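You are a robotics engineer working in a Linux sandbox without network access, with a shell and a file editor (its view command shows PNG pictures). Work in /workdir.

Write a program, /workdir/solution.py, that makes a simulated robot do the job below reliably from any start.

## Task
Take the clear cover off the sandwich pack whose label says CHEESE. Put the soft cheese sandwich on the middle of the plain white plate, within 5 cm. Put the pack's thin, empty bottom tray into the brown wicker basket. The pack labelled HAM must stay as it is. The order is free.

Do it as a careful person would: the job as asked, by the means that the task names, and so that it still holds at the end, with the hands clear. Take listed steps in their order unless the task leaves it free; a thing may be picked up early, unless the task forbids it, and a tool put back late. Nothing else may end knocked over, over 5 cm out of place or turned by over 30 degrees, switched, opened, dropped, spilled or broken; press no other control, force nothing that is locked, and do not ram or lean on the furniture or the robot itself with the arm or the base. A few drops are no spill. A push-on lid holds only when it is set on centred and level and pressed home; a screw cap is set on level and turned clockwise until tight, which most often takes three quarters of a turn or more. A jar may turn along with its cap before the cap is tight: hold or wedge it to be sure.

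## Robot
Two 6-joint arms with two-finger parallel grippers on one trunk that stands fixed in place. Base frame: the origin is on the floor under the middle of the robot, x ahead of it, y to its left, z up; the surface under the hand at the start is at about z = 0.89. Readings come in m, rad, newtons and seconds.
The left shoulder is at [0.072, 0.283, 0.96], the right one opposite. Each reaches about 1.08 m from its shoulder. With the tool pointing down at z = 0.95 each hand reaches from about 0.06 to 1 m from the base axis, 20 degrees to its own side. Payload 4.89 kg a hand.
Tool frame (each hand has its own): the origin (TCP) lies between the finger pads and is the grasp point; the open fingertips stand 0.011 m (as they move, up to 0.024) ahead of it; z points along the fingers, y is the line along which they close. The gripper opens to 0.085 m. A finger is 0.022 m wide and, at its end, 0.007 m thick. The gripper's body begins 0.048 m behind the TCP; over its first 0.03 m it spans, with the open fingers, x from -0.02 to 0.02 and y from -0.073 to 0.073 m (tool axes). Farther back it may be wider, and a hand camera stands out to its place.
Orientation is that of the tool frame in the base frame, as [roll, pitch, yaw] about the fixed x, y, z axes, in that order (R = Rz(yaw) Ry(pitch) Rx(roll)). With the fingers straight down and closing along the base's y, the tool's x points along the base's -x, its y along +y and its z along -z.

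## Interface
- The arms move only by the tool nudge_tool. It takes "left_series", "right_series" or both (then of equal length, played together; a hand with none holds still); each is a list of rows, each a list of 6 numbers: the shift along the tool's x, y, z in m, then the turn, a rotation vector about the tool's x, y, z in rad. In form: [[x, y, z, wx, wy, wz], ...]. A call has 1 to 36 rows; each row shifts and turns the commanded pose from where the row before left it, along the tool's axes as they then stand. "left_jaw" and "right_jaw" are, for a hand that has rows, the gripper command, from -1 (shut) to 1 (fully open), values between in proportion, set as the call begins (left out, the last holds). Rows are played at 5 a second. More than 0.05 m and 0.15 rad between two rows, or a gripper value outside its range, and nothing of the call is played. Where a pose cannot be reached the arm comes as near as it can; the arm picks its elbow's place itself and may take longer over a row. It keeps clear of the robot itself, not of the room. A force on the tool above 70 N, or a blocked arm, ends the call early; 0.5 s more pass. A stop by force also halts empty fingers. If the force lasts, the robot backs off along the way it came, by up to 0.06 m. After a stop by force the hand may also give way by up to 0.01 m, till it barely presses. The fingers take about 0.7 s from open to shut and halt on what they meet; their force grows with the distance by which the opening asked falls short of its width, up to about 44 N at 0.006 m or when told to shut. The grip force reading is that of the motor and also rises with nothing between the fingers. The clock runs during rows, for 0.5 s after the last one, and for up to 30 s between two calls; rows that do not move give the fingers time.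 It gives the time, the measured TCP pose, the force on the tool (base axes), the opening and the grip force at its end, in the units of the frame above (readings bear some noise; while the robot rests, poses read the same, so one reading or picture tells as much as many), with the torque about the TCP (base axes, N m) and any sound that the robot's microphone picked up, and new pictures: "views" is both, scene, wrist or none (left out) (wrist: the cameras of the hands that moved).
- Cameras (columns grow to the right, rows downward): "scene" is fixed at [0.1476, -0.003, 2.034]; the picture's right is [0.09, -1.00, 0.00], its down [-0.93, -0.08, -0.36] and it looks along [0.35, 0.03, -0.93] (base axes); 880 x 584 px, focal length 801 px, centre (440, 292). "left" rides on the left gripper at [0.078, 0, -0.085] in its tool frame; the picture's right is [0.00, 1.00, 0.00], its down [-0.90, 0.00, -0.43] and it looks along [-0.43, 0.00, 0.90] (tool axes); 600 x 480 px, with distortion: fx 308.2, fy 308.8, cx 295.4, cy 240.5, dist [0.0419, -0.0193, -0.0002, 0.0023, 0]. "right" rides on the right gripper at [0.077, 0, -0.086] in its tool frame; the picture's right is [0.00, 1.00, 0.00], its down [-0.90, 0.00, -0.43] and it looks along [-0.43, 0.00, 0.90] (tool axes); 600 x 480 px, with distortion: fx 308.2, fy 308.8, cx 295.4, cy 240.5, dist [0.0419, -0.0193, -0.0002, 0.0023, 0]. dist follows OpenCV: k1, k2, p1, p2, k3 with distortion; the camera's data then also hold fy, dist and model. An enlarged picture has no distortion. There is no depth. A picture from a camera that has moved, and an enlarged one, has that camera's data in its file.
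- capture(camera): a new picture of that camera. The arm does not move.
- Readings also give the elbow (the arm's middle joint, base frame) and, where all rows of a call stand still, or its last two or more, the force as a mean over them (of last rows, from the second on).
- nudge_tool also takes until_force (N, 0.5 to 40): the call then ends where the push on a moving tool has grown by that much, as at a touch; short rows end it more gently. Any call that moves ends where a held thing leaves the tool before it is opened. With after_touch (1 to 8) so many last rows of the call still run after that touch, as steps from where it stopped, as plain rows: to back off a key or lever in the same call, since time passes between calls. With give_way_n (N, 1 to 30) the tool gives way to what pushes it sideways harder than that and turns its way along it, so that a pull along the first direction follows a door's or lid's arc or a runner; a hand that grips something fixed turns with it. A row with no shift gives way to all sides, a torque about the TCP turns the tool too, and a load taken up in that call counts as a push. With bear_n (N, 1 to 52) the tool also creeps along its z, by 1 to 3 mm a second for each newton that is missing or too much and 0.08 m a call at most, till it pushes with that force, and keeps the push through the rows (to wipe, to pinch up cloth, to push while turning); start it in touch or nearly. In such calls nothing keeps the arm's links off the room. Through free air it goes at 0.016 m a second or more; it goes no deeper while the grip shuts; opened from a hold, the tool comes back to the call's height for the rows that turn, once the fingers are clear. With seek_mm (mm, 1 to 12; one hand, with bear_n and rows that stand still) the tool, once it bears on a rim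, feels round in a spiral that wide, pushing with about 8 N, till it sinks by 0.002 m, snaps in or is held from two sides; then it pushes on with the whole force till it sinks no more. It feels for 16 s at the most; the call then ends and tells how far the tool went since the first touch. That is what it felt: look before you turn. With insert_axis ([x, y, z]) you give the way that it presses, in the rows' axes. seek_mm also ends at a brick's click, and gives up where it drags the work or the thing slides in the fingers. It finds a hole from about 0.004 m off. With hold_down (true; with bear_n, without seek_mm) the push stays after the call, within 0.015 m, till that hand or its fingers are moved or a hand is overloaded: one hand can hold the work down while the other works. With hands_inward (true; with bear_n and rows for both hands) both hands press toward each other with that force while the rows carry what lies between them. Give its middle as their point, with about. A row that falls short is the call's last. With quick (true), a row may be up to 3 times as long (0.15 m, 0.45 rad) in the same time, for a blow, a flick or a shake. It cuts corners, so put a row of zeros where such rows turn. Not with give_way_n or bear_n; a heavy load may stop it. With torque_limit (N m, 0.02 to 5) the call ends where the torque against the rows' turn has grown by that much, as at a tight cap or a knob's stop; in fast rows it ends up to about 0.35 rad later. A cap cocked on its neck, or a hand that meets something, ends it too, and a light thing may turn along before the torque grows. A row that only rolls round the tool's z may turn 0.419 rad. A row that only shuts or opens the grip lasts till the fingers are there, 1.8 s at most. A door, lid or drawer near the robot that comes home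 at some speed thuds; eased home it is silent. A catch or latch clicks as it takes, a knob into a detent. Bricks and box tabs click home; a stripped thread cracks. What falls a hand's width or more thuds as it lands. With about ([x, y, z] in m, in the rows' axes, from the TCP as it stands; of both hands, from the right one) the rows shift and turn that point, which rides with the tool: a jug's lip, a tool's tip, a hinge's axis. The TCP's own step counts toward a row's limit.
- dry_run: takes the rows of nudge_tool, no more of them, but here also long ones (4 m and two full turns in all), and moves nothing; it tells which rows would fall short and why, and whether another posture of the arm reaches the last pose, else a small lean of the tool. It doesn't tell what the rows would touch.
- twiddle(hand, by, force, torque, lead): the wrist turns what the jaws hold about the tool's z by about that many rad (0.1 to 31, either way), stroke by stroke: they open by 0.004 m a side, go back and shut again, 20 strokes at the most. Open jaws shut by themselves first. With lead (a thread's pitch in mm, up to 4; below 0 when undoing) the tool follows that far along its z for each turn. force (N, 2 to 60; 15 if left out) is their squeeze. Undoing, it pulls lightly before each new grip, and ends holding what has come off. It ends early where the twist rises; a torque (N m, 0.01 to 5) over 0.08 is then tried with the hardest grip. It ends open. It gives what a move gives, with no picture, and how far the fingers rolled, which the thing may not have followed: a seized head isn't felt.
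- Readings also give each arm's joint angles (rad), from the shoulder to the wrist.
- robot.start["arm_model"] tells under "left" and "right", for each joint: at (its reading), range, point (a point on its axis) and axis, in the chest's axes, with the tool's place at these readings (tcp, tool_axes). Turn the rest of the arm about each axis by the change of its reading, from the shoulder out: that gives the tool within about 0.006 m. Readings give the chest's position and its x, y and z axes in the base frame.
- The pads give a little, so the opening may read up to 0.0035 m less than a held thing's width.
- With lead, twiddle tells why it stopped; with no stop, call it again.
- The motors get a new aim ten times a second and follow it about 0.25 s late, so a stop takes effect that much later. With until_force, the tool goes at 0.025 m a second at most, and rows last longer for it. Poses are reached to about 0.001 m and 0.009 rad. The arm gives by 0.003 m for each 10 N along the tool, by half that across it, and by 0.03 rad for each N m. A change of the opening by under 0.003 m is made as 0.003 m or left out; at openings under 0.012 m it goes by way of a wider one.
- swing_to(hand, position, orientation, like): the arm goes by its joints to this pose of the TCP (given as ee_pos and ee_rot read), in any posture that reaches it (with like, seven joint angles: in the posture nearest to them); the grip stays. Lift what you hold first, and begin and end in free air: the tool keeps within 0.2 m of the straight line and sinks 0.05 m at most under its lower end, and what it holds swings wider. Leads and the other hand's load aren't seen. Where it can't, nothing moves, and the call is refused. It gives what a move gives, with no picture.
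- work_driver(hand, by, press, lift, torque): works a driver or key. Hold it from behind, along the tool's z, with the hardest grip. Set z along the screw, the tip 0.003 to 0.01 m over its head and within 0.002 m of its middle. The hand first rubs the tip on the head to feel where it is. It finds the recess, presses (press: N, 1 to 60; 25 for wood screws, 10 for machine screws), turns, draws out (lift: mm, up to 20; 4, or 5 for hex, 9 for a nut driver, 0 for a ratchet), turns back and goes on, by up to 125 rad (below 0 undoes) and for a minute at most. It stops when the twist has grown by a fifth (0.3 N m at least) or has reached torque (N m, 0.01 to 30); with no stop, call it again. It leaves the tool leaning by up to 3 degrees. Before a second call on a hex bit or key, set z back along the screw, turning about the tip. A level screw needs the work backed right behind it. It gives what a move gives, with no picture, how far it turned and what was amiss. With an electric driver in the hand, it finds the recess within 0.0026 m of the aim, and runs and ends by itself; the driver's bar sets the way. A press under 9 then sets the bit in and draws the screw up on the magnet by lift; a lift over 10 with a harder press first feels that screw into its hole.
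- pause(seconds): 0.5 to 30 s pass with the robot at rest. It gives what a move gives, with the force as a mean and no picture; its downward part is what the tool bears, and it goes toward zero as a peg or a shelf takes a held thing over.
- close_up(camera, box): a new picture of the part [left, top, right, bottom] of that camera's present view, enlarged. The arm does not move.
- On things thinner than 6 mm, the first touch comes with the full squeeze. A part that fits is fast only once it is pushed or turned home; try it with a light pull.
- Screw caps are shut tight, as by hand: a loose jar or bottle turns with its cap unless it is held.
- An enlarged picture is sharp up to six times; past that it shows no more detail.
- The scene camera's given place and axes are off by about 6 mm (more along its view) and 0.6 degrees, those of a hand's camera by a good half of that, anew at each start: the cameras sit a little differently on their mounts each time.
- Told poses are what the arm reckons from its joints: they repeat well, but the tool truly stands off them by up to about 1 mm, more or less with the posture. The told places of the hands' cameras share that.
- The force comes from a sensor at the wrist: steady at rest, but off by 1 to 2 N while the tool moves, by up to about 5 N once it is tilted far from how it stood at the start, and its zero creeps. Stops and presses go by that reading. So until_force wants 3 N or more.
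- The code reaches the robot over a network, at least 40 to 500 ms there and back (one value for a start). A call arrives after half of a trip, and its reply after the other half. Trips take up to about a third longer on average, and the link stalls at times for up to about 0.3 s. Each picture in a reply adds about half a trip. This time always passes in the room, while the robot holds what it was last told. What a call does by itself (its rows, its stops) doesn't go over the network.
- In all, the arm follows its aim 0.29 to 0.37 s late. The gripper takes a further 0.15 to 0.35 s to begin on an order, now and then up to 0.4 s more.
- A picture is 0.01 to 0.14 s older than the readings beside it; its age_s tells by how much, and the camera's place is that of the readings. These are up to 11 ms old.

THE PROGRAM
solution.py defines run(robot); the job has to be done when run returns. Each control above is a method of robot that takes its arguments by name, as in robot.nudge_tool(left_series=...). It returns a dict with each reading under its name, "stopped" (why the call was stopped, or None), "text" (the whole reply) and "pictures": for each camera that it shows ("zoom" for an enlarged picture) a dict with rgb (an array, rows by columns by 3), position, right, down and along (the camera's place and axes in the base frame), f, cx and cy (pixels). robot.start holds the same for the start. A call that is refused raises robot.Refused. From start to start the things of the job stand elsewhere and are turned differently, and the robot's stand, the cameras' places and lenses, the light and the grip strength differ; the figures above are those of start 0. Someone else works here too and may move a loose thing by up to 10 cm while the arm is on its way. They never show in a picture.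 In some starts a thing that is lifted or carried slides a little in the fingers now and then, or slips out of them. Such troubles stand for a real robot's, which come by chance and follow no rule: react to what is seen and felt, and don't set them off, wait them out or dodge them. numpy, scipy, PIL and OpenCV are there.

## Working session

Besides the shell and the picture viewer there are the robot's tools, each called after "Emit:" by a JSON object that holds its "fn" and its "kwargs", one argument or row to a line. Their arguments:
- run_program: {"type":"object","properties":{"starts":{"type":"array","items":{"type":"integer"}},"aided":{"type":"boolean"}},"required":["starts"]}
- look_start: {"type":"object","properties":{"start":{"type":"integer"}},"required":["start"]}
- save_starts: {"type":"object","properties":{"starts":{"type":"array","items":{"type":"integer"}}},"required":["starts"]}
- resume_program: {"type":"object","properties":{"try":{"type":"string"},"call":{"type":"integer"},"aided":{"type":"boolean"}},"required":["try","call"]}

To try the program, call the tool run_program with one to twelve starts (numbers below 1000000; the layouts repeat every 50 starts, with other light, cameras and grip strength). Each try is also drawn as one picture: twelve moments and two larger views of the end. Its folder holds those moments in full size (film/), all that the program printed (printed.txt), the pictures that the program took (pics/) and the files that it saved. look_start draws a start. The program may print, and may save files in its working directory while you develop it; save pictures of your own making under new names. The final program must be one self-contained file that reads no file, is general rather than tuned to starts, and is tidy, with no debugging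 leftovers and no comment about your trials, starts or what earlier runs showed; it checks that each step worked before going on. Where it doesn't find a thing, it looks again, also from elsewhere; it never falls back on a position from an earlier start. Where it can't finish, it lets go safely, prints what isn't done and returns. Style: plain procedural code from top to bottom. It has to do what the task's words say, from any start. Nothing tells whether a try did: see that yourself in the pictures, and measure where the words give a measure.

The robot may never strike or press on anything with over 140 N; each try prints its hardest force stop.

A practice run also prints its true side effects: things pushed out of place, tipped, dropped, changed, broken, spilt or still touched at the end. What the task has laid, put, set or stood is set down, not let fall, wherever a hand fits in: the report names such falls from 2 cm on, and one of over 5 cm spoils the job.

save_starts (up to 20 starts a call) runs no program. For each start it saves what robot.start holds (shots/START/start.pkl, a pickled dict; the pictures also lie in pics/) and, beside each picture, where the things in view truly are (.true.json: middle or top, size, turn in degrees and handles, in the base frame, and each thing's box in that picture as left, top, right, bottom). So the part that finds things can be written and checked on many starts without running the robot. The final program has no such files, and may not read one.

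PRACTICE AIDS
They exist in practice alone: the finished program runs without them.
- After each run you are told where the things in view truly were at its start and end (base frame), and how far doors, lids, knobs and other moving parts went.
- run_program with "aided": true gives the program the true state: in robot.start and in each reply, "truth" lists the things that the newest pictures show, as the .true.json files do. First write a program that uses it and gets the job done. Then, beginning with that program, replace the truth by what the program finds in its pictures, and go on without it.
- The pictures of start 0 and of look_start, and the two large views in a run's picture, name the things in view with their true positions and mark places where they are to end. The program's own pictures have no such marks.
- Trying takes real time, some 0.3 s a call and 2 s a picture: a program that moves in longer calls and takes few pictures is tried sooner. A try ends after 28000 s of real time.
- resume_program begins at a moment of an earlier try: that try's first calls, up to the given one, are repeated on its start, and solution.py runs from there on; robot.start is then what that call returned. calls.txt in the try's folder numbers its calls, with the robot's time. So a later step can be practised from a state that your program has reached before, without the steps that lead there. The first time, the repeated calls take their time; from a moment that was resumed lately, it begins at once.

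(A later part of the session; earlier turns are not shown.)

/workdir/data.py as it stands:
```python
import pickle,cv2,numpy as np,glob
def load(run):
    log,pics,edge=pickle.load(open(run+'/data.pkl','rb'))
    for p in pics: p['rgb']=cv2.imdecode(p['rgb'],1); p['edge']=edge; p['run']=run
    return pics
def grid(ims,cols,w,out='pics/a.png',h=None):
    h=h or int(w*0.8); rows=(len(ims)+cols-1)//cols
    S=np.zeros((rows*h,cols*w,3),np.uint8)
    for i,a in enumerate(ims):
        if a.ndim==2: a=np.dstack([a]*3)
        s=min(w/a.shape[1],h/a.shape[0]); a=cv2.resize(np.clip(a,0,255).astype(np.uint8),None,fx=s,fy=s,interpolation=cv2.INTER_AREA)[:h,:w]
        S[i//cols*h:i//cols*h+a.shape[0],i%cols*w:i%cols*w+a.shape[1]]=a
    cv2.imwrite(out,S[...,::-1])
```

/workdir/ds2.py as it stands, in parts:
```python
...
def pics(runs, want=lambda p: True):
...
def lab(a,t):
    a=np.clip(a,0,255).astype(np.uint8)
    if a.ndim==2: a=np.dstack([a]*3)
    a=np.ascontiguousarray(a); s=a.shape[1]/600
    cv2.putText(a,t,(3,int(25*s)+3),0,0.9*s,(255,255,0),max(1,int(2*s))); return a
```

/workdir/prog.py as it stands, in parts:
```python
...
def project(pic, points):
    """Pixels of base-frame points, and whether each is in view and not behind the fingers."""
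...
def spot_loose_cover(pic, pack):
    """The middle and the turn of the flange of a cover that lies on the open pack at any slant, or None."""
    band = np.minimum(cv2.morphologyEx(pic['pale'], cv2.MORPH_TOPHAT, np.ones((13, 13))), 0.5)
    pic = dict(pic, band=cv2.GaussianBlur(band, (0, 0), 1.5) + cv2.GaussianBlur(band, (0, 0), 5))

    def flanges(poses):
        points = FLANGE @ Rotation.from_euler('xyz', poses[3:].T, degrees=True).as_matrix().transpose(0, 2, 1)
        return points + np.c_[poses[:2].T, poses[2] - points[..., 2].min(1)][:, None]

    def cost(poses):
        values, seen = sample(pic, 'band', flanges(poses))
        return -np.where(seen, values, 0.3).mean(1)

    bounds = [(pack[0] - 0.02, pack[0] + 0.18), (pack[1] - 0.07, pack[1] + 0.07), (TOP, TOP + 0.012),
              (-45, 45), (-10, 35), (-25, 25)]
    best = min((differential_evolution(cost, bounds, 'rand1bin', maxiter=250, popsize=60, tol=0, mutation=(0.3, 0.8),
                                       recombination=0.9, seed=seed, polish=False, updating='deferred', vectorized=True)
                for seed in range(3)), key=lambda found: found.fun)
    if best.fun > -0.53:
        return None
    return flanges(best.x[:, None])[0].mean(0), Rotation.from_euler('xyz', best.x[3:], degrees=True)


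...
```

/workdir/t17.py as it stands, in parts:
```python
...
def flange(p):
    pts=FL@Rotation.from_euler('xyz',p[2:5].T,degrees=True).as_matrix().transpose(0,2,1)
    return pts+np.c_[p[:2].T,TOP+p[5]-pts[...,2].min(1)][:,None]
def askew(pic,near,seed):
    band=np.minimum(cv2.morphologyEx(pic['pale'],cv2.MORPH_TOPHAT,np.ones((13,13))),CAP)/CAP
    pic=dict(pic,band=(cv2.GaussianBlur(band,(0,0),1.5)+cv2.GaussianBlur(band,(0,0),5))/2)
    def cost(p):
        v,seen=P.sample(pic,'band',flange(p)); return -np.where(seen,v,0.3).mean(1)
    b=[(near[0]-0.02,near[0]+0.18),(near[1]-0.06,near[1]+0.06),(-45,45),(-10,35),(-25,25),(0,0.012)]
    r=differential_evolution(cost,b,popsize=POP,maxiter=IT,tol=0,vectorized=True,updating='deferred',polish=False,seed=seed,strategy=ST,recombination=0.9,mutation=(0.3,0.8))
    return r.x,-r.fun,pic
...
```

Emit:
{"fn": "run_program", "kwargs": {
  "starts": [0,3,5,9,14,16,21,22,24,27],
  "aided": true
}}

```text
start 0: the program crashed; ended at 127 s after 53 calls; force stops 0; side effects: none; picture: runs/045_start0/film.png
truly, at the start (base frame, m): sandwich pack middle [0.57, -0.05, 0.894], turned -90.0 degrees; cheese sandwich middle [0.569, -0.051, 0.915]; side plate middle [0.449, 0.275, 0.9], turned 121.0 degrees; wicker basket middle [0.713, -0.303, 0.939], turned -23.0 degrees; sandwich pack cover middle [0.566, -0.05, 0.939], turned -90.0 degrees; sandwich pack cover middle [0.706, 0.535, 0.939], turned -96.0 degrees; ham sandwich middle [0.71, 0.535, 0.916]
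truly, at the end (base frame, m): sandwich pack middle [0.385, -0.049, 0.894], turned -90.0 degrees; cheese sandwich middle [0.385, -0.05, 0.915]; side plate middle [0.449, 0.275, 0.9], turned 121.0 degrees; wicker basket middle [0.713, -0.303, 0.939], turned -23.0 degrees; sandwich pack cover middle [0.421, -0.068, 0.96], turned -98.0 degrees; sandwich pack cover middle [0.706, 0.535, 0.939], turned -96.0 degrees; ham sandwich middle [0.71, 0.535, 0.916]; mug middle [0.67, 0.665, 0.937], turned -140.0 degrees; sandwich pack middle [0.71, 0.535, 0.894], turned -96.0 degrees
truly, parts that move: microwave door turns from 0 (shut) to 98 (open) degrees: 0 at the start, 0 to 0 on the way, 0 at the end
robot))
         ~~~~^^^^^^^^^^^^^^^
  File "solution.py", line 992, in run
    if survey(job) and take_cover_off(job):
                       ~~~~~~~~~~~~~~^^^^^
  File "solution.py", line 836, in take_cover_off
    done = clear_fallen_cover(job, pack)
  File "solution.py", line 1054, in _w
    out = f(*a, **k)
  File "solution.py", line 804, in clear_fallen_cover
    found = spot_loose_cover(view_from(job, 'right', ahead(pack, shift), TOP + 0.2), pack)
  File "solution.py", line 1054, in _w
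    out = f(*a, **k)
  File "solution.py", line 292, in spot_loose_cover
    best = min((differential_evolution(cost, bounds, 'rand1bin', maxiter=250, popsize=60, tol=0, mutation=(0.3, 0.8),
                                       recombination=0.9, seed=seed, polish=False, updating='deferred', vectorized=True)
                for seed in range(3)), key=lambda found: found.fun)
  File "solution.py", line 292, in <genexpr>
    best = min((differential_evolution(cost, bounds, 'rand1bin', maxiter=250, popsize=60, tol=0, mutation=(0.3, 0.8),
                ~~~~~~~~~~~~~~~~~~~~~~^^^^^^^^^^^^^^^^^^^^^^^^^^^^^^^^^^^^^^^^^^^^^^^^^^^^^^^^^^^^^^^^^^^^^^^^^^^^^^^
                                       recombination=0.9, seed=seed, polish=False, updating='deferred', vectorized=True)
                                       ^^^^^^^^^^^^^^^^^^^^^^^^^^^^^^^^^^^^^^^^^^^^^^^^^^^^^^^^^^^^^^^^^^^^^^^^^^^^^^^^^
    return fun(*args, **kwargs)
    ret = solver.solve()
    self._calculate_population_energies(
    ~~~~~~~~~~~~~~~~~~~~~~~~~~~~~~~~~~~^
        self.population[self.feasible]))
        ^^^^^^^^^^^^^^^^^^^^^^^^^^^^^^^
    raise RuntimeError(
    ...<2 lines>...
    ) from e
RuntimeError: The map-like callable must be of the form f(func, iterable), returning a sequence of numbers the same length as 'iterable'

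start 3: the program crashed; ended at 140 s after 52 calls; force stops 0; side effects: none; picture: runs/045_start3/film.png
truly, at the start (base frame, m): sandwich pack middle [0.62, -0.05, 0.894], turned -90.0 degrees; cheese sandwich middle [0.619, -0.051, 0.915]; side plate middle [0.601, 0.15, 0.9], turned -100.0 degrees; wicker basket middle [0.617, -0.365, 0.939], turned 55.0 degrees; sandwich pack cover middle [0.616, -0.05, 0.939], turned -90.0 degrees
truly, at the end (base frame, m): sandwich pack middle [0.434, -0.051, 0.894], turned -90.0 degrees; cheese sandwich middle [0.433, -0.051, 0.915]; side plate middle [0.601, 0.15, 0.9], turned -100.0 degrees; wicker basket middle [0.617, -0.365, 0.939], turned 55.0 degrees; sandwich pack cover middle [0.464, -0.052, 0.952], turned -90.0 degrees; sandwich pack cover middle [0.756, 0.535, 0.939], turned -96.0 degrees; ham sandwich middle [0.76, 0.535, 0.916]
truly, parts that move: microwave door turns from 0 (shut) to 98 (open) degrees: 0 at the start, 0 to 0 on the way, 0 at the end
robot))
         ~~~~^^^^^^^^^^^^^^^
  File "solution.py", line 992, in run
    if survey(job) and take_cover_off(job):
                       ~~~~~~~~~~~~~~^^^^^
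  File "solution.py", line 836, in take_cover_off
    done = clear_fallen_cover(job, pack)
  File "solution.py", line 1054, in _w
    out = f(*a, **k)
  File "solution.py", line 804, in clear_fallen_cover
    found = spot_loose_cover(view_from(job, 'right', ahead(pack, shift), TOP + 0.2), pack)
  File "solution.py", line 1054, in _w
    out = f(*a, **k)
  File "solution.py", line 292, in spot_loose_cover
    best = min((differential_evolution(cost, bounds, 'rand1bin', maxiter=250, popsize=60, tol=0, mutation=(0.3, 0.8),
                                       recombination=0.9, seed=seed, polish=False, updating='deferred', vectorized=True)
                for seed in range(3)), key=lambda found: found.fun)
  File "solution.py", line 292, in <genexpr>
    best = min((differential_evolution(cost, bounds, 'rand1bin', maxiter=250, popsize=60, tol=0, mutation=(0.3, 0.8),
                ~~~~~~~~~~~~~~~~~~~~~~^^^^^^^^^^^^^^^^^^^^^^^^^^^^^^^^^^^^^^^^^^^^^^^^^^^^^^^^^^^^^^^^^^^^^^^^^^^^^^^
                                       recombination=0.9, seed=seed, polish=False, updating='deferred', vectorized=True)
                                       ^^^^^^^^^^^^^^^^^^^^^^^^^^^^^^^^^^^^^^^^^^^^^^^^^^^^^^^^^^^^^^^^^^^^^^^^^^^^^^^^^
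    return fun(*args, **kwargs)
    ret = solver.solve()
    self._calculate_population_energies(
    ~~~~~~~~~~~~~~~~~~~~~~~~~~~~~~~~~~~^
        self.population[self.feasible]))
        ^^^^^^^^^^^^^^^^^^^^^^^^^^^^^^^
    raise RuntimeError(
    ...<2 lines>...
    ) from e
RuntimeError: The map-like callable must be of the form f(func, iterable), returning a sequence of numbers the same length as 'iterable'

start 5: the program crashed; ended at 139 s after 51 calls; force stops 0; side effects: none; picture: runs/045_start5/film.png
truly, at the start (base frame, m): sandwich pack middle [0.67, -0.1, 0.894], turned -90.0 degrees; cheese sandwich middle [0.669, -0.1, 0.915]; side plate middle [0.694, 0.113, 0.9], turned -29.0 degrees; wicker basket middle [0.687, -0.413, 0.939], turned -159.0 degrees; sandwich pack cover middle [0.666, -0.1, 0.939], turned -90.0 degrees
truly, at the end (base frame, m): sandwich pack middle [0.483, -0.099, 0.894], turned -90.0 degrees; cheese sandwich middle [0.484, -0.103, 0.915]; side plate middle [0.694, 0.113, 0.9], turned -29.0 degrees; wicker basket middle [0.687, -0.413, 0.939], turned -159.0 degrees; sandwich pack cover middle [0.481, -0.1, 0.94], turned -90.0 degrees
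truly, parts that move: microwave door turns from 0 (shut) to 98 (open) degrees: 0 at the start, 0 to 0 on the way, 0 at the end
robot))
         ~~~~^^^^^^^^^^^^^^^
  File "solution.py", line 992, in run
    if survey(job) and take_cover_off(job):
                       ~~~~~~~~~~~~~~^^^^^
  File "solution.py", line 836, in take_cover_off
    done = clear_fallen_cover(job, pack)
  File "solution.py", line 1054, in _w
    out = f(*a, **k)
  File "solution.py", line 804, in clear_fallen_cover
    found = spot_loose_cover(view_from(job, 'right', ahead(pack, shift), TOP + 0.2), pack)
  File "solution.py", line 1054, in _w
    out = f(*a, **k)
  File "solution.py", line 292, in spot_loose_cover
    best = min((differential_evolution(cost, bounds, 'rand1bin', maxiter=250, popsize=60, tol=0, mutation=(0.3, 0.8),
                                       recombination=0.9, seed=seed, polish=False, updating='deferred', vectorized=True)
                for seed in range(3)), key=lambda found: found.fun)
  File "solution.py", line 292, in <genexpr>
    best = min((differential_evolution(cost, bounds, 'rand1bin', maxiter=250, popsize=60, tol=0, mutation=(0.3, 0.8),
                ~~~~~~~~~~~~~~~~~~~~~~^^^^^^^^^^^^^^^^^^^^^^^^^^^^^^^^^^^^^^^^^^^^^^^^^^^^^^^^^^^^^^^^^^^^^^^^^^^^^^^
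                                       recombination=0.9, seed=seed, polish=False, updating='deferred', vectorized=True)
                                       ^^^^^^^^^^^^^^^^^^^^^^^^^^^^^^^^^^^^^^^^^^^^^^^^^^^^^^^^^^^^^^^^^^^^^^^^^^^^^^^^^
    return fun(*args, **kwargs)
    ret = solver.solve()
    self._calculate_population_energies(
    ~~~~~~~~~~~~~~~~~~~~~~~~~~~~~~~~~~~^
        self.population[self.feasible]))
        ^^^^^^^^^^^^^^^^^^^^^^^^^^^^^^^
    raise RuntimeError(
    ...<2 lines>...
    ) from e
RuntimeError: The map-like callable must be of the form f(func, iterable), returning a sequence of numbers the same length as 'iterable'

start 9: the program crashed; ended at 141 s after 55 calls; force stops 0; side effects: none; picture: runs/045_start9/film.png
truly, at the start (base frame, m): sandwich pack middle [0.62, -0.15, 0.894], turned -90.0 degrees; cheese sandwich middle [0.619, -0.151, 0.915]; side plate middle [0.723, 0.174, 0.9], turned 169.0 degrees; wicker basket middle [0.799, -0.409, 0.939], turned 56.0 degrees; sandwich pack cover middle [0.616, -0.15, 0.939], turned -90.0 degrees
truly, at the end (base frame, m): sandwich pack middle [0.435, -0.15, 0.894], turned -90.0 degrees; cheese sandwich middle [0.434, -0.151, 0.915]; side plate middle [0.723, 0.174, 0.9], turned 169.0 degrees; wicker basket middle [0.799, -0.409, 0.939], turned 56.0 degrees; sandwich pack cover middle [0.5, -0.15, 0.96], turned -90.0 degrees; mug middle [0.72, 0.565, 0.937], turned -140.0 degrees; sandwich pack cover middle [0.756, 0.435, 0.939], turned -96.0 degrees; ham sandwich middle [0.76, 0.435, 0.916]
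truly, parts that move: microwave door turns from 0 (shut) to 98 (open) degrees: 0 at the start, 0 to 0 on the way, 0 at the end
robot))
         ~~~~^^^^^^^^^^^^^^^
  File "solution.py", line 992, in run
    if survey(job) and take_cover_off(job):
                       ~~~~~~~~~~~~~~^^^^^
  File "solution.py", line 836, in take_cover_off
    done = clear_fallen_cover(job, pack)
  File "solution.py", line 1054, in _w
    out = f(*a, **k)
  File "solution.py", line 804, in clear_fallen_cover
    found = spot_loose_cover(view_from(job, 'right', ahead(pack, shift), TOP + 0.2), pack)
  File "solution.py", line 1054, in _w
    out = f(*a, **k)
  File "solution.py", line 292, in spot_loose_cover
    best = min((differential_evolution(cost, bounds, 'rand1bin', maxiter=250, popsize=60, tol=0, mutation=(0.3, 0.8),
                                       recombination=0.9, seed=seed, polish=False, updating='deferred', vectorized=True)
                for seed in range(3)), key=lambda found: found.fun)
  File "solution.py", line 292, in <genexpr>
    best = min((differential_evolution(cost, bounds, 'rand1bin', maxiter=250, popsize=60, tol=0, mutation=(0.3, 0.8),
                ~~~~~~~~~~~~~~~~~~~~~~^^^^^^^^^^^^^^^^^^^^^^^^^^^^^^^^^^^^^^^^^^^^^^^^^^^^^^^^^^^^^^^^^^^^^^^^^^^^^^^
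                                       recombination=0.9, seed=seed, polish=False, updating='deferred', vectorized=True)
                                       ^^^^^^^^^^^^^^^^^^^^^^^^^^^^^^^^^^^^^^^^^^^^^^^^^^^^^^^^^^^^^^^^^^^^^^^^^^^^^^^^^
    return fun(*args, **kwargs)
    ret = solver.solve()
    self._calculate_population_energies(
    ~~~~~~~~~~~~~~~~~~~~~~~~~~~~~~~~~~~^
        self.population[self.feasible]))
        ^^^^^^^^^^^^^^^^^^^^^^^^^^^^^^^
    raise RuntimeError(
    ...<2 lines>...
    ) from e
RuntimeError: The map-like callable must be of the form f(func, iterable), returning a sequence of numbers the same length as 'iterable'

start 14: the program crashed; ended at 121 s after 54 calls; force stops 0; side effects: none; picture: runs/045_start14/film.png
truly, at the start (base frame, m): sandwich pack middle [0.62, -0.1, 0.894], turned -90.0 degrees; cheese sandwich middle [0.619, -0.101, 0.915]; side plate middle [0.542, 0.393, 0.9], turned -4.0 degrees; wicker basket middle [0.726, -0.341, 0.939], turned 124.0 degrees; sandwich pack cover middle [0.616, -0.1, 0.939], turned -90.0 degrees
truly, at the end (base frame, m): sandwich pack middle [0.434, -0.098, 0.894], turned -90.0 degrees; cheese sandwich middle [0.434, -0.098, 0.915]; side plate middle [0.542, 0.393, 0.9], turned -4.0 degrees; wicker basket middle [0.726, -0.341, 0.939], turned 124.0 degrees; sandwich pack cover middle [0.538, -0.094, 0.96], turned -89.0 degrees; mug middle [0.72, 0.615, 0.937], turned -140.0 degrees; sandwich pack cover middle [0.756, 0.485, 0.939], turned -96.0 degrees; ham sandwich middle [0.76, 0.485, 0.916]
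robot))
         ~~~~^^^^^^^^^^^^^^^
  File "solution.py", line 992, in run
    if survey(job) and take_cover_off(job):
                       ~~~~~~~~~~~~~~^^^^^
  File "solution.py", line 836, in take_cover_off
    done = clear_fallen_cover(job, pack)
  File "solution.py", line 1054, in _w
    out = f(*a, **k)
  File "solution.py", line 804, in clear_fallen_cover
    found = spot_loose_cover(view_from(job, 'right', ahead(pack, shift), TOP + 0.2), pack)
  File "solution.py", line 1054, in _w
    out = f(*a, **k)
  File "solution.py", line 292, in spot_loose_cover
    best = min((differential_evolution(cost, bounds, 'rand1bin', maxiter=250, popsize=60, tol=0, mutation=(0.3, 0.8),
                                       recombination=0.9, seed=seed, polish=False, updating='deferred', vectorized=True)
                for seed in range(3)), key=lambda found: found.fun)
  File "solution.py", line 292, in <genexpr>
    best = min((differential_evolution(cost, bounds, 'rand1bin', maxiter=250, popsize=60, tol=0, mutation=(0.3, 0.8),
                ~~~~~~~~~~~~~~~~~~~~~~^^^^^^^^^^^^^^^^^^^^^^^^^^^^^^^^^^^^^^^^^^^^^^^^^^^^^^^^^^^^^^^^^^^^^^^^^^^^^^^
                                       recombination=0.9, seed=seed, polish=False, updating='deferred', vectorized=True)
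                                       ^^^^^^^^^^^^^^^^^^^^^^^^^^^^^^^^^^^^^^^^^^^^^^^^^^^^^^^^^^^^^^^^^^^^^^^^^^^^^^^^^
    return fun(*args, **kwargs)
    ret = solver.solve()
    self._calculate_population_energies(
    ~~~~~~~~~~~~~~~~~~~~~~~~~~~~~~~~~~~^
        self.population[self.feasible]))
        ^^^^^^^^^^^^^^^^^^^^^^^^^^^^^^^
    raise RuntimeError(
    ...<2 lines>...
    ) from e
RuntimeError: The map-like callable must be of the form f(func, iterable), returning a sequence of numbers the same length as 'iterable'

start 16: the program crashed; ended at 144 s after 51 calls; force stops 0; side effects: none; picture: runs/045_start16/film.png
truly, at the start (base frame, m): sandwich pack middle [0.62, -0.05, 0.894], turned -90.0 degrees; cheese sandwich middle [0.619, -0.051, 0.915]; side plate middle [0.521, 0.247, 0.9], turned -54.0 degrees; wicker basket middle [0.763, -0.271, 0.939], turned 22.0 degrees; sandwich pack cover middle [0.616, -0.05, 0.939], turned -90.0 degrees
truly, at the end (base frame, m): sandwich pack middle [0.434, -0.05, 0.894], turned -89.0 degrees; cheese sandwich middle [0.434, -0.05, 0.915]; side plate middle [0.521, 0.247, 0.9], turned -54.0 degrees; wicker basket middle [0.763, -0.271, 0.939], turned 22.0 degrees; sandwich pack cover middle [0.576, -0.055, 0.94], turned -87.0 degrees; sandwich pack cover middle [0.756, 0.535, 0.939], turned -96.0 degrees; ham sandwich middle [0.76, 0.535, 0.916]
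robot))
         ~~~~^^^^^^^^^^^^^^^
  File "solution.py", line 992, in run
    if survey(job) and take_cover_off(job):
                       ~~~~~~~~~~~~~~^^^^^
  File "solution.py", line 836, in take_cover_off
    done = clear_fallen_cover(job, pack)
  File "solution.py", line 1054, in _w
    out = f(*a, **k)
  File "solution.py", line 804, in clear_fallen_cover
    found = spot_loose_cover(view_from(job, 'right', ahead(pack, shift), TOP + 0.2), pack)
  File "solution.py", line 1054, in _w
    out = f(*a, **k)
  File "solution.py", line 292, in spot_loose_cover
    best = min((differential_evolution(cost, bounds, 'rand1bin', maxiter=250, popsize=60, tol=0, mutation=(0.3, 0.8),
                                       recombination=0.9, seed=seed, polish=False, updating='deferred', vectorized=True)
                for seed in range(3)), key=lambda found: found.fun)
  File "solution.py", line 292, in <genexpr>
    best = min((differential_evolution(cost, bounds, 'rand1bin', maxiter=250, popsize=60, tol=0, mutation=(0.3, 0.8),
                ~~~~~~~~~~~~~~~~~~~~~~^^^^^^^^^^^^^^^^^^^^^^^^^^^^^^^^^^^^^^^^^^^^^^^^^^^^^^^^^^^^^^^^^^^^^^^^^^^^^^^
                                       recombination=0.9, seed=seed, polish=False, updating='deferred', vectorized=True)
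                                       ^^^^^^^^^^^^^^^^^^^^^^^^^^^^^^^^^^^^^^^^^^^^^^^^^^^^^^^^^^^^^^^^^^^^^^^^^^^^^^^^^
    return fun(*args, **kwargs)
    ret = solver.solve()
    self._calculate_population_energies(
    ~~~~~~~~~~~~~~~~~~~~~~~~~~~~~~~~~~~^
        self.population[self.feasible]))
        ^^^^^^^^^^^^^^^^^^^^^^^^^^^^^^^
    raise RuntimeError(
    ...<2 lines>...
    ) from e
RuntimeError: The map-like callable must be of the form f(func, iterable), returning a sequence of numbers the same length as 'iterable'

start 21: the program crashed; ended at 156 s after 57 calls; force stops 0; side effects: none; picture: runs/045_start21/film.png
truly, at the start (base frame, m): sandwich pack middle [0.67, -0.1, 0.894], turned -90.0 degrees; cheese sandwich middle [0.669, -0.1, 0.915]; side plate middle [0.677, 0.187, 0.9], turned -70.0 degrees; wicker basket middle [0.647, -0.387, 0.939], turned -113.0 degrees; sandwich pack cover middle [0.666, -0.1, 0.939], turned -90.0 degrees
truly, at the end (base frame, m): sandwich pack middle [0.484, -0.097, 0.894], turned -90.0 degrees; cheese sandwich middle [0.484, -0.099, 0.915]; side plate middle [0.677, 0.187, 0.9], turned -70.0 degrees; wicker basket middle [0.647, -0.387, 0.939], turned -113.0 degrees; sandwich pack cover middle [0.593, -0.102, 0.959], turned -86.0 degrees
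truly, parts that move: microwave door turns from 0 (shut) to 98 (open) degrees: 0 at the start, 0 to 0 on the way, 0 at the end
robot))
         ~~~~^^^^^^^^^^^^^^^
  File "solution.py", line 992, in run
    if survey(job) and take_cover_off(job):
                       ~~~~~~~~~~~~~~^^^^^
  File "solution.py", line 836, in take_cover_off
    done = clear_fallen_cover(job, pack)
  File "solution.py", line 1054, in _w
    out = f(*a, **k)
  File "solution.py", line 804, in clear_fallen_cover
    found = spot_loose_cover(view_from(job, 'right', ahead(pack, shift), TOP + 0.2), pack)
  File "solution.py", line 1054, in _w
    out = f(*a, **k)
  File "solution.py", line 292, in spot_loose_cover
    best = min((differential_evolution(cost, bounds, 'rand1bin', maxiter=250, popsize=60, tol=0, mutation=(0.3, 0.8),
                                       recombination=0.9, seed=seed, polish=False, updating='deferred', vectorized=True)
                for seed in range(3)), key=lambda found: found.fun)
  File "solution.py", line 292, in <genexpr>
    best = min((differential_evolution(cost, bounds, 'rand1bin', maxiter=250, popsize=60, tol=0, mutation=(0.3, 0.8),
                ~~~~~~~~~~~~~~~~~~~~~~^^^^^^^^^^^^^^^^^^^^^^^^^^^^^^^^^^^^^^^^^^^^^^^^^^^^^^^^^^^^^^^^^^^^^^^^^^^^^^^
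                                       recombination=0.9, seed=seed, polish=False, updating='deferred', vectorized=True)
                                       ^^^^^^^^^^^^^^^^^^^^^^^^^^^^^^^^^^^^^^^^^^^^^^^^^^^^^^^^^^^^^^^^^^^^^^^^^^^^^^^^^
    return fun(*args, **kwargs)
    ret = solver.solve()
    self._calculate_population_energies(
    ~~~~~~~~~~~~~~~~~~~~~~~~~~~~~~~~~~~^
        self.population[self.feasible]))
        ^^^^^^^^^^^^^^^^^^^^^^^^^^^^^^^
    raise RuntimeError(
    ...<2 lines>...
    ) from e
RuntimeError: The map-like callable must be of the form f(func, iterable), returning a sequence of numbers the same length as 'iterable'

start 22: the program crashed; ended at 145 s after 53 calls; force stops 0; side effects: none; picture: runs/045_start22/film.png
truly, at the start (base frame, m): sandwich pack middle [0.62, -0.1, 0.894], turned -90.0 degrees; cheese sandwich middle [0.619, -0.101, 0.915]; side plate middle [0.487, 0.173, 0.9], turned -86.0 degrees; wicker basket middle [0.864, -0.341, 0.939], turned -178.0 degrees; sandwich pack cover middle [0.616, -0.1, 0.939], turned -90.0 degrees
truly, at the end (base frame, m): sandwich pack middle [0.434, -0.1, 0.894], turned -90.0 degrees; cheese sandwich middle [0.431, -0.101, 0.915]; side plate middle [0.487, 0.173, 0.9], turned -86.0 degrees; wicker basket middle [0.864, -0.341, 0.939], turned -178.0 degrees; sandwich pack cover middle [0.52, -0.098, 0.962], turned -90.0 degrees; mug middle [0.72, 0.615, 0.937], turned -140.0 degrees; sandwich pack cover middle [0.756, 0.485, 0.939], turned -96.0 degrees; ham sandwich middle [0.76, 0.485, 0.916]
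robot))
         ~~~~^^^^^^^^^^^^^^^
  File "solution.py", line 992, in run
    if survey(job) and take_cover_off(job):
                       ~~~~~~~~~~~~~~^^^^^
  File "solution.py", line 836, in take_cover_off
    done = clear_fallen_cover(job, pack)
  File "solution.py", line 1054, in _w
    out = f(*a, **k)
  File "solution.py", line 804, in clear_fallen_cover
    found = spot_loose_cover(view_from(job, 'right', ahead(pack, shift), TOP + 0.2), pack)
  File "solution.py", line 1054, in _w
    out = f(*a, **k)
  File "solution.py", line 292, in spot_loose_cover
    best = min((differential_evolution(cost, bounds, 'rand1bin', maxiter=250, popsize=60, tol=0, mutation=(0.3, 0.8),
                                       recombination=0.9, seed=seed, polish=False, updating='deferred', vectorized=True)
                for seed in range(3)), key=lambda found: found.fun)
  File "solution.py", line 292, in <genexpr>
    best = min((differential_evolution(cost, bounds, 'rand1bin', maxiter=250, popsize=60, tol=0, mutation=(0.3, 0.8),
                ~~~~~~~~~~~~~~~~~~~~~~^^^^^^^^^^^^^^^^^^^^^^^^^^^^^^^^^^^^^^^^^^^^^^^^^^^^^^^^^^^^^^^^^^^^^^^^^^^^^^^
                                       recombination=0.9, seed=seed, polish=False, updating='deferred', vectorized=True)
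                                       ^^^^^^^^^^^^^^^^^^^^^^^^^^^^^^^^^^^^^^^^^^^^^^^^^^^^^^^^^^^^^^^^^^^^^^^^^^^^^^^^^
    return fun(*args, **kwargs)
    ret = solver.solve()
    self._calculate_population_energies(
    ~~~~~~~~~~~~~~~~~~~~~~~~~~~~~~~~~~~^
        self.population[self.feasible]))
        ^^^^^^^^^^^^^^^^^^^^^^^^^^^^^^^
    raise RuntimeError(
    ...<2 lines>...
    ) from e
RuntimeError: The map-like callable must be of the form f(func, iterable), returning a sequence of numbers the same length as 'iterable'

start 24: the program crashed; ended at 134 s after 53 calls; force stops 0; side effects: none; picture: runs/045_start24/film.png
truly, at the start (base frame, m): sandwich pack middle [0.62, -0.1, 0.894], turned -90.0 degrees; cheese sandwich middle [0.619, -0.1, 0.915]; side plate middle [0.672, 0.093, 0.9], turned -129.0 degrees; wicker basket middle [0.911, -0.37, 0.939], turned -61.0 degrees; sandwich pack cover middle [0.616, -0.1, 0.939], turned -90.0 degrees
truly, at the end (base frame, m): sandwich pack middle [0.434, -0.101, 0.894], turned -90.0 degrees; cheese sandwich middle [0.433, -0.101, 0.915]; side plate middle [0.672, 0.093, 0.9], turned -129.0 degrees; wicker basket middle [0.911, -0.37, 0.939], turned -61.0 degrees; sandwich pack cover middle [0.462, -0.086, 0.958], turned -84.0 degrees; mug middle [0.72, 0.615, 0.937], turned -140.0 degrees; sandwich pack cover middle [0.756, 0.485, 0.939], turned -96.0 degrees; ham sandwich middle [0.76, 0.485, 0.916]
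robot))
         ~~~~^^^^^^^^^^^^^^^
  File "solution.py", line 992, in run
    if survey(job) and take_cover_off(job):
                       ~~~~~~~~~~~~~~^^^^^
  File "solution.py", line 836, in take_cover_off
    done = clear_fallen_cover(job, pack)
  File "solution.py", line 1054, in _w
    out = f(*a, **k)
  File "solution.py", line 804, in clear_fallen_cover
    found = spot_loose_cover(view_from(job, 'right', ahead(pack, shift), TOP + 0.2), pack)
  File "solution.py", line 1054, in _w
    out = f(*a, **k)
  File "solution.py", line 292, in spot_loose_cover
    best = min((differential_evolution(cost, bounds, 'rand1bin', maxiter=250, popsize=60, tol=0, mutation=(0.3, 0.8),
                                       recombination=0.9, seed=seed, polish=False, updating='deferred', vectorized=True)
                for seed in range(3)), key=lambda found: found.fun)
  File "solution.py", line 292, in <genexpr>
    best = min((differential_evolution(cost, bounds, 'rand1bin', maxiter=250, popsize=60, tol=0, mutation=(0.3, 0.8),
                ~~~~~~~~~~~~~~~~~~~~~~^^^^^^^^^^^^^^^^^^^^^^^^^^^^^^^^^^^^^^^^^^^^^^^^^^^^^^^^^^^^^^^^^^^^^^^^^^^^^^^
                                       recombination=0.9, seed=seed, polish=False, updating='deferred', vectorized=True)
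                                       ^^^^^^^^^^^^^^^^^^^^^^^^^^^^^^^^^^^^^^^^^^^^^^^^^^^^^^^^^^^^^^^^^^^^^^^^^^^^^^^^^
    return fun(*args, **kwargs)
    ret = solver.solve()
    self._calculate_population_energies(
    ~~~~~~~~~~~~~~~~~~~~~~~~~~~~~~~~~~~^
        self.population[self.feasible]))
        ^^^^^^^^^^^^^^^^^^^^^^^^^^^^^^^
    raise RuntimeError(
    ...<2 lines>...
    ) from e
RuntimeError: The map-like callable must be of the form f(func, iterable), returning a sequence of numbers the same length as 'iterable'

start 27: the program crashed; ended at 136 s after 55 calls; force stops 0; side effects: none; picture: runs/045_start27/film.png
truly, at the start (base frame, m): sandwich pack middle [0.57, -0.05, 0.894], turned -90.0 degrees; cheese sandwich middle [0.569, -0.051, 0.915]; side plate middle [0.584, 0.24, 0.9], turned 132.0 degrees; wicker basket middle [0.685, -0.271, 0.939], turned 128.0 degrees; sandwich pack cover middle [0.706, 0.535, 0.939], turned -96.0 degrees; ham sandwich middle [0.71, 0.535, 0.916]; sandwich pack middle [0.71, 0.535, 0.894], turned -96.0 degrees; mug middle [0.67, 0.665, 0.937], turned -140.0 degrees; sandwich pack cover middle [0.566, -0.05, 0.939], turned -90.0 degrees; tumbler middle [0.87, 0.51, 0.936], turned -90.0 degrees; still water bottle middle [0.85, 0.63, 0.996], turned -90.0 degrees
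truly, at the end (base frame, m): sandwich pack middle [0.385, -0.049, 0.894], turned -91.0 degrees; cheese sandwich middle [0.384, -0.05, 0.915]; side plate middle [0.584, 0.24, 0.9], turned 132.0 degrees; wicker basket middle [0.685, -0.271, 0.939], turned 128.0 degrees; sandwich pack cover middle [0.444, -0.053, 0.959], turned -91.0 degrees; sandwich pack cover middle [0.706, 0.535, 0.939], turned -96.0 degrees; ham sandwich middle [0.71, 0.535, 0.916]; mug middle [0.67, 0.665, 0.937], turned -140.0 degrees; sandwich pack middle [0.71, 0.535, 0.894], turned -96.0 degrees
truly, parts that move: microwave door turns from 0 (shut) to 98 (open) degrees: 0 at the start, 0 to 0 on the way, 0 at the end
robot))
         ~~~~^^^^^^^^^^^^^^^
  File "solution.py", line 992, in run
    if survey(job) and take_cover_off(job):
                       ~~~~~~~~~~~~~~^^^^^
  File "solution.py", line 836, in take_cover_off
    done = clear_fallen_cover(job, pack)
  File "solution.py", line 1054, in _w
    out = f(*a, **k)
  File "solution.py", line 804, in clear_fallen_cover
    found = spot_loose_cover(view_from(job, 'right', ahead(pack, shift), TOP + 0.2), pack)
  File "solution.py", line 1054, in _w
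    out = f(*a, **k)
  File "solution.py", line 292, in spot_loose_cover
    best = min((differential_evolution(cost, bounds, 'rand1bin', maxiter=250, popsize=60, tol=0, mutation=(0.3, 0.8),
                                       recombination=0.9, seed=seed, polish=False, updating='deferred', vectorized=True)
                for seed in range(3)), key=lambda found: found.fun)
  File "solution.py", line 292, in <genexpr>
    best = min((differential_evolution(cost, bounds, 'rand1bin', maxiter=250, popsize=60, tol=0, mutation=(0.3, 0.8),
                ~~~~~~~~~~~~~~~~~~~~~~^^^^^^^^^^^^^^^^^^^^^^^^^^^^^^^^^^^^^^^^^^^^^^^^^^^^^^^^^^^^^^^^^^^^^^^^^^^^^^^
                                       recombination=0.9, seed=seed, polish=False, updating='deferred', vectorized=True)
                                       ^^^^^^^^^^^^^^^^^^^^^^^^^^^^^^^^^^^^^^^^^^^^^^^^^^^^^^^^^^^^^^^^^^^^^^^^^^^^^^^^^
    return fun(*args, **kwargs)
    ret = solver.solve()
    self._calculate_population_energies(
    ~~~~~~~~~~~~~~~~~~~~~~~~~~~~~~~~~~~^
        self.population[self.feasible]))
        ^^^^^^^^^^^^^^^^^^^^^^^^^^^^^^^
    raise RuntimeError(
    ...<2 lines>...
    ) from e
RuntimeError: The map-like callable must be of the form f(func, iterable), returning a sequence of numbers the same length as 'iterable'
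```

```bash
cd /workdir; head -40 runs/045_start0/printed.txt | cut -c1-200; cat > t18.py <<'EOF'
from ds2 import *
import sys,time
for d in sorted(glob.glob('runs/%s_start*'%sys.argv[1]), key=lambda d:int(d.split('start')[1])):
    for q in pics([d[5:]], lambda p: 'clear_fallen' in p['tag'] and 'close_in' not in p['tag'] and 'set_cover' not in p['tag']):
        near=np.r_[q['K']['cheese sandwich']['centre'][:2],0,0.009]
        t=time.time(); f=P.spot_loose_cover(q,near)
        print(d[9:],q['n'],None if f is None else (f[0]+f[1].apply([-0.004,0,0.04]),f[1].as_euler('xyz',degrees=True)),round(time.time()-t,1),[q['K']['sandwich pack cover'].get(k) for k in('centre','yaw','tilt')])
EOF
python t18.py 045 2>&1 | tail -30 | cut -c1-200
```

```text
Traceback (most recent call last):
TypeError: spot_loose_cover.<locals>.cost() takes 1 positional argument but 9 were given

The above exception was the direct cause of the following exception:

Traceback (most recent call last):
TypeError: The map-like callable must be of the form f(func, iterable)

The above exception was the direct cause of the following exception:

Traceback (most recent call last):
  File "solution.py", line 1070, in run
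    try: _run(_Robot(robot))
         ~~~~^^^^^^^^^^^^^^^
  File "solution.py", line 992, in run
    if survey(job) and take_cover_off(job):
                       ~~~~~~~~~~~~~~^^^^^
  File "solution.py", line 836, in take_cover_off
    done = clear_fallen_cover(job, pack)
  File "solution.py", line 1054, in _w
    out = f(*a, **k)

The above exception was the direct cause of the following exception:

Traceback (most recent call last):
  File "/workdir/t18.py", line 6, in <module>
    t=time.time(); f=P.spot_loose_cover(q,near)
                     ~~~~~~~~~~~~~~~~~~^^^^^^^^
  File "/workdir/prog.py", line 292, in spot_loose_cover
    best = min((differential_evolution(cost, bounds, 'rand1bin', maxiter=250, popsize=60, tol=0, mutation=(0.3, 0.8),
  File "/workdir/prog.py", line 292, in <genexpr>
    best = min((differential_evolution(cost, bounds, 'rand1bin', maxiter=250, popsize=60, tol=0, mutation=(0.3, 0.8),
                ~~~~~~~~~~~~~~~~~~~~~~^^^^^^^^^^^^^^^^^^^^^^^^^^^^^^^^^^^^^^^^^^^^^^^^^^^^^^^^^^^^^^^^^^^^^^^^^^^^^^^
RuntimeError: The map-like callable must be of the form f(func, iterable), returning a sequence of numbers the same length as 'iterable'
```

```bash
cd /workdir; python - <<'EOF'
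s = open('prog.py').read()
old = s[s.index("    best = min((differential_evolution"):s.index("    if best.fun > -0.53:")]
new = '''    search = dict(strategy='rand1bin', maxiter=250, popsize=60, tol=0, mutation=(0.3, 0.8), recombination=0.9,
                  polish=False, updating='deferred', vectorized=True)
    best = min((differential_evolution(cost, bounds, seed=k, **search) for k in range(3)), key=lambda found: found.fun)
'''
s = s.replace(old, new)
open('prog.py', 'w').write(s)
EOF
python t18.py 045 2>&1 | tail -30 | cut -c1-200
```

```text
start0 53 (array([ 0.4221, -0.0669,  0.9572]), array([26.3976, 11.074 , -1.616 ])) 4.8 [[0.421, -0.068, 0.96], -98.0, 29]
start3 52 (array([ 0.4632, -0.0531,  0.9487]), array([ 0.1763, 12.323 ,  0.3121])) 4.4 [[0.464, -0.052, 0.952], -90.0, 13]
start5 51 (array([ 0.4845, -0.0989,  0.9392]), array([-0.735 ,  1.112 ,  1.0949])) 4.9 [[0.481, -0.1, 0.94], -90.0, 0]
start9 55 (array([ 0.4998, -0.1508,  0.9592]), array([ 0.1011, 22.0066,  0.4443])) 4.4 [[0.5, -0.15, 0.96], -90.0, 22]
start14 54 None 4.7 [[0.538, -0.094, 0.96], -89.0, 22]
start16 51 None 4.9 [[0.576, -0.055, 0.94], -87.0, 7]
start21 57 None 4.2 [[0.593, -0.102, 0.959], -86.0, 21]
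start22 53 (array([ 0.5201, -0.0968,  0.9621]), array([ 0.0121, 24.7387,  0.0924])) 4.6 [[0.52, -0.098, 0.962], -90.0, 24]
start24 53 (array([ 0.4633, -0.0852,  0.9577]), array([-23.8755,   7.8657,   2.6049])) 4.0 [[0.462, -0.086, 0.958], -84.0, 25]
start27 55 (array([ 0.4442, -0.052 ,  0.9586]), array([-0.0015, 21.5626, -0.1109])) 4.4 [[0.444, -0.053, 0.959], -91.0, 21]
```

```bash
cd /workdir; cat > t19.py <<'EOF'
exec(open('t17.py').read().split('ims=[]')[0])
ims=[]
for d in sorted(glob.glob('runs/%s_start*'%sys.argv[1]), key=lambda d:int(d.split('start')[1])):
  for q in pics([d[5:]], lambda p: 'clear_fallen' in p['tag'] and 'close_in' not in p['tag'] and 'set_cover' not in p['tag'])[:1]:
    near=np.array(q['K']['cheese sandwich']['centre'])
    a=q['rgb'].copy()
    for seed in range(3):
        t=time.time(); x,f,pp=askew(q,near,seed); print(d[9:],q['n'],x,round(f,2),round(time.time()-t,1),[q['K']['sandwich pack cover'].get(k) for k in('centre','yaw','tilt')] if seed==0 else '')
        for u,v in P.project(q,flange(x[:,None]))[0][0]: cv2.circle(a,(int(u),int(v)),1,[(255,0,0),(0,255,0),(0,255,255)][seed],-1)
    ims.append(np.vstack([a[:380,150:450],lab(pp['band'][:380,150:450]*255,d[9:])]))
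Image.fromarray(np.vstack([np.hstack(ims[i:i+5]) for i in range(0,len(ims),5)])).save('pics/a.png')
EOF
python t19.py 045 | grep -E "start(14|16|21|22|27) "
```

```text
Traceback (most recent call last):
  File "/workdir/t19.py", line 4, in <module>
    for q in pics([d[5:]], lambda p: 'clear_fallen' in p['tag'] and 'close_in' not in p['tag'] and 'set_cover' not in p['tag'])[:1]:
             ~~~~~~~~~~~~~~~~~~~~~~~~~~~~~~~~~~~~~~~~~~~~~~~~~~~~~~~~~~~~~~~~~~~~~~~~~~~~~~~~~~~~~~~~~~~~~~~~~~~~~~~~~~~~~~~~~~^^^^
TypeError: 'generator' object is not subscriptable
```

View /workdir/pics/a.png

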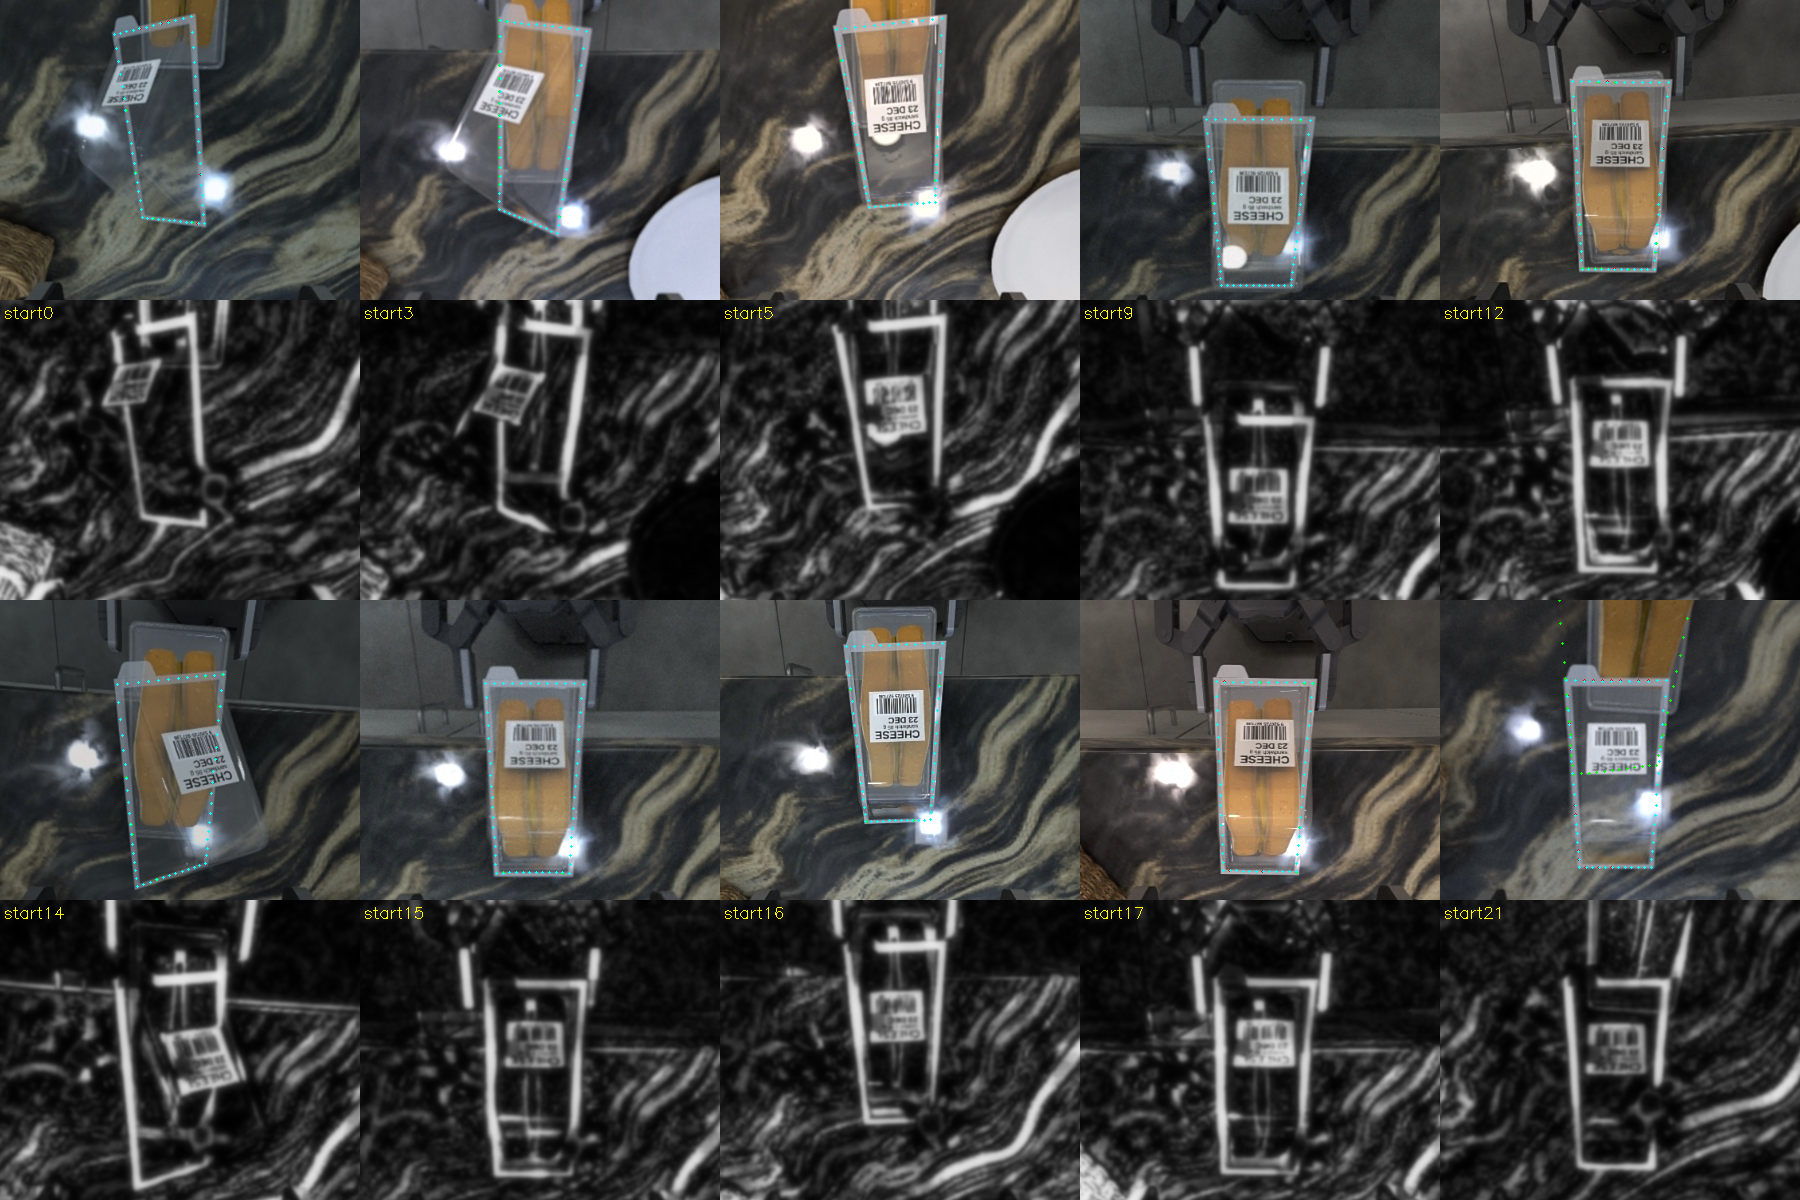

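```bash
cd /workdir; sed -i 's/for q in pics(\(.*\))\[:1\]:/for q in list(pics(\1))[:1]:/' t19.py; python t19.py 045 | grep -E "start(14|16|21|22|27) " && python -c "
from PIL import Image; i=Image.open('/workdir/pics/a.png'); i.resize((i.width*2//3,i.height*2//3)).save('/workdir/pics/b.png')"
```

```text
start14 54 [  0.4685  -0.0963 -30.2388   2.7419  -1.2012   0.0069] 0.51 1.0 [[0.538, -0.094, 0.96], -89.0, 22]
start14 54 [  0.4681  -0.0963 -30.586    2.853   -1.1757   0.0071] 0.51 1.4 
start14 54 [  0.4685  -0.0963 -30.2278   2.8119  -1.1696   0.0068] 0.51 1.4 
start16 51 [ 0.5738 -0.0561  0.0229  7.9064  2.5168  0.    ] 0.5 1.4 [[0.576, -0.055, 0.94], -87.0, 7]
start16 51 [ 0.5738 -0.0562  0.0825  7.9041  2.5575  0.    ] 0.5 1.6 
start16 51 [ 0.5739 -0.0562  0.0029  7.8727  2.5387  0.    ] 0.5 1.5 
start21 57 [ 0.5823 -0.1024  0.069  21.9214  3.6951  0.    ] 0.52 1.6 [[0.593, -0.102, 0.959], -86.0, 21]
start21 57 [ 0.5823 -0.1024  0.0602 21.9066  3.6797  0.    ] 0.52 1.4 
start21 57 [ 0.5824 -0.1024  0.0369 21.8953  3.7165  0.    ] 0.52 1.0 
start22 53 [ 0.507  -0.0968  0.0098 24.7381  0.0869  0.    ] 0.6 1.2 [[0.52, -0.098, 0.962], -90.0, 24]
start22 53 [ 0.507  -0.0968  0.002  24.7417  0.0826  0.    ] 0.6 1.4 
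start22 53 [ 0.507  -0.0969  0.0053 24.7347  0.0898  0.    ] 0.6 1.4 
start27 55 [ 0.4333 -0.052   0.0011 21.654  -0.1497  0.    ] 0.59 1.6 [[0.444, -0.053, 0.959], -91.0, 21]
start27 55 [ 0.4333 -0.052  -0.0064 21.6793 -0.1488  0.    ] 0.59 1.3 
start27 55 [ 0.4333 -0.052  -0.0029 21.6617 -0.1511  0.    ] 0.59 0.9 
```

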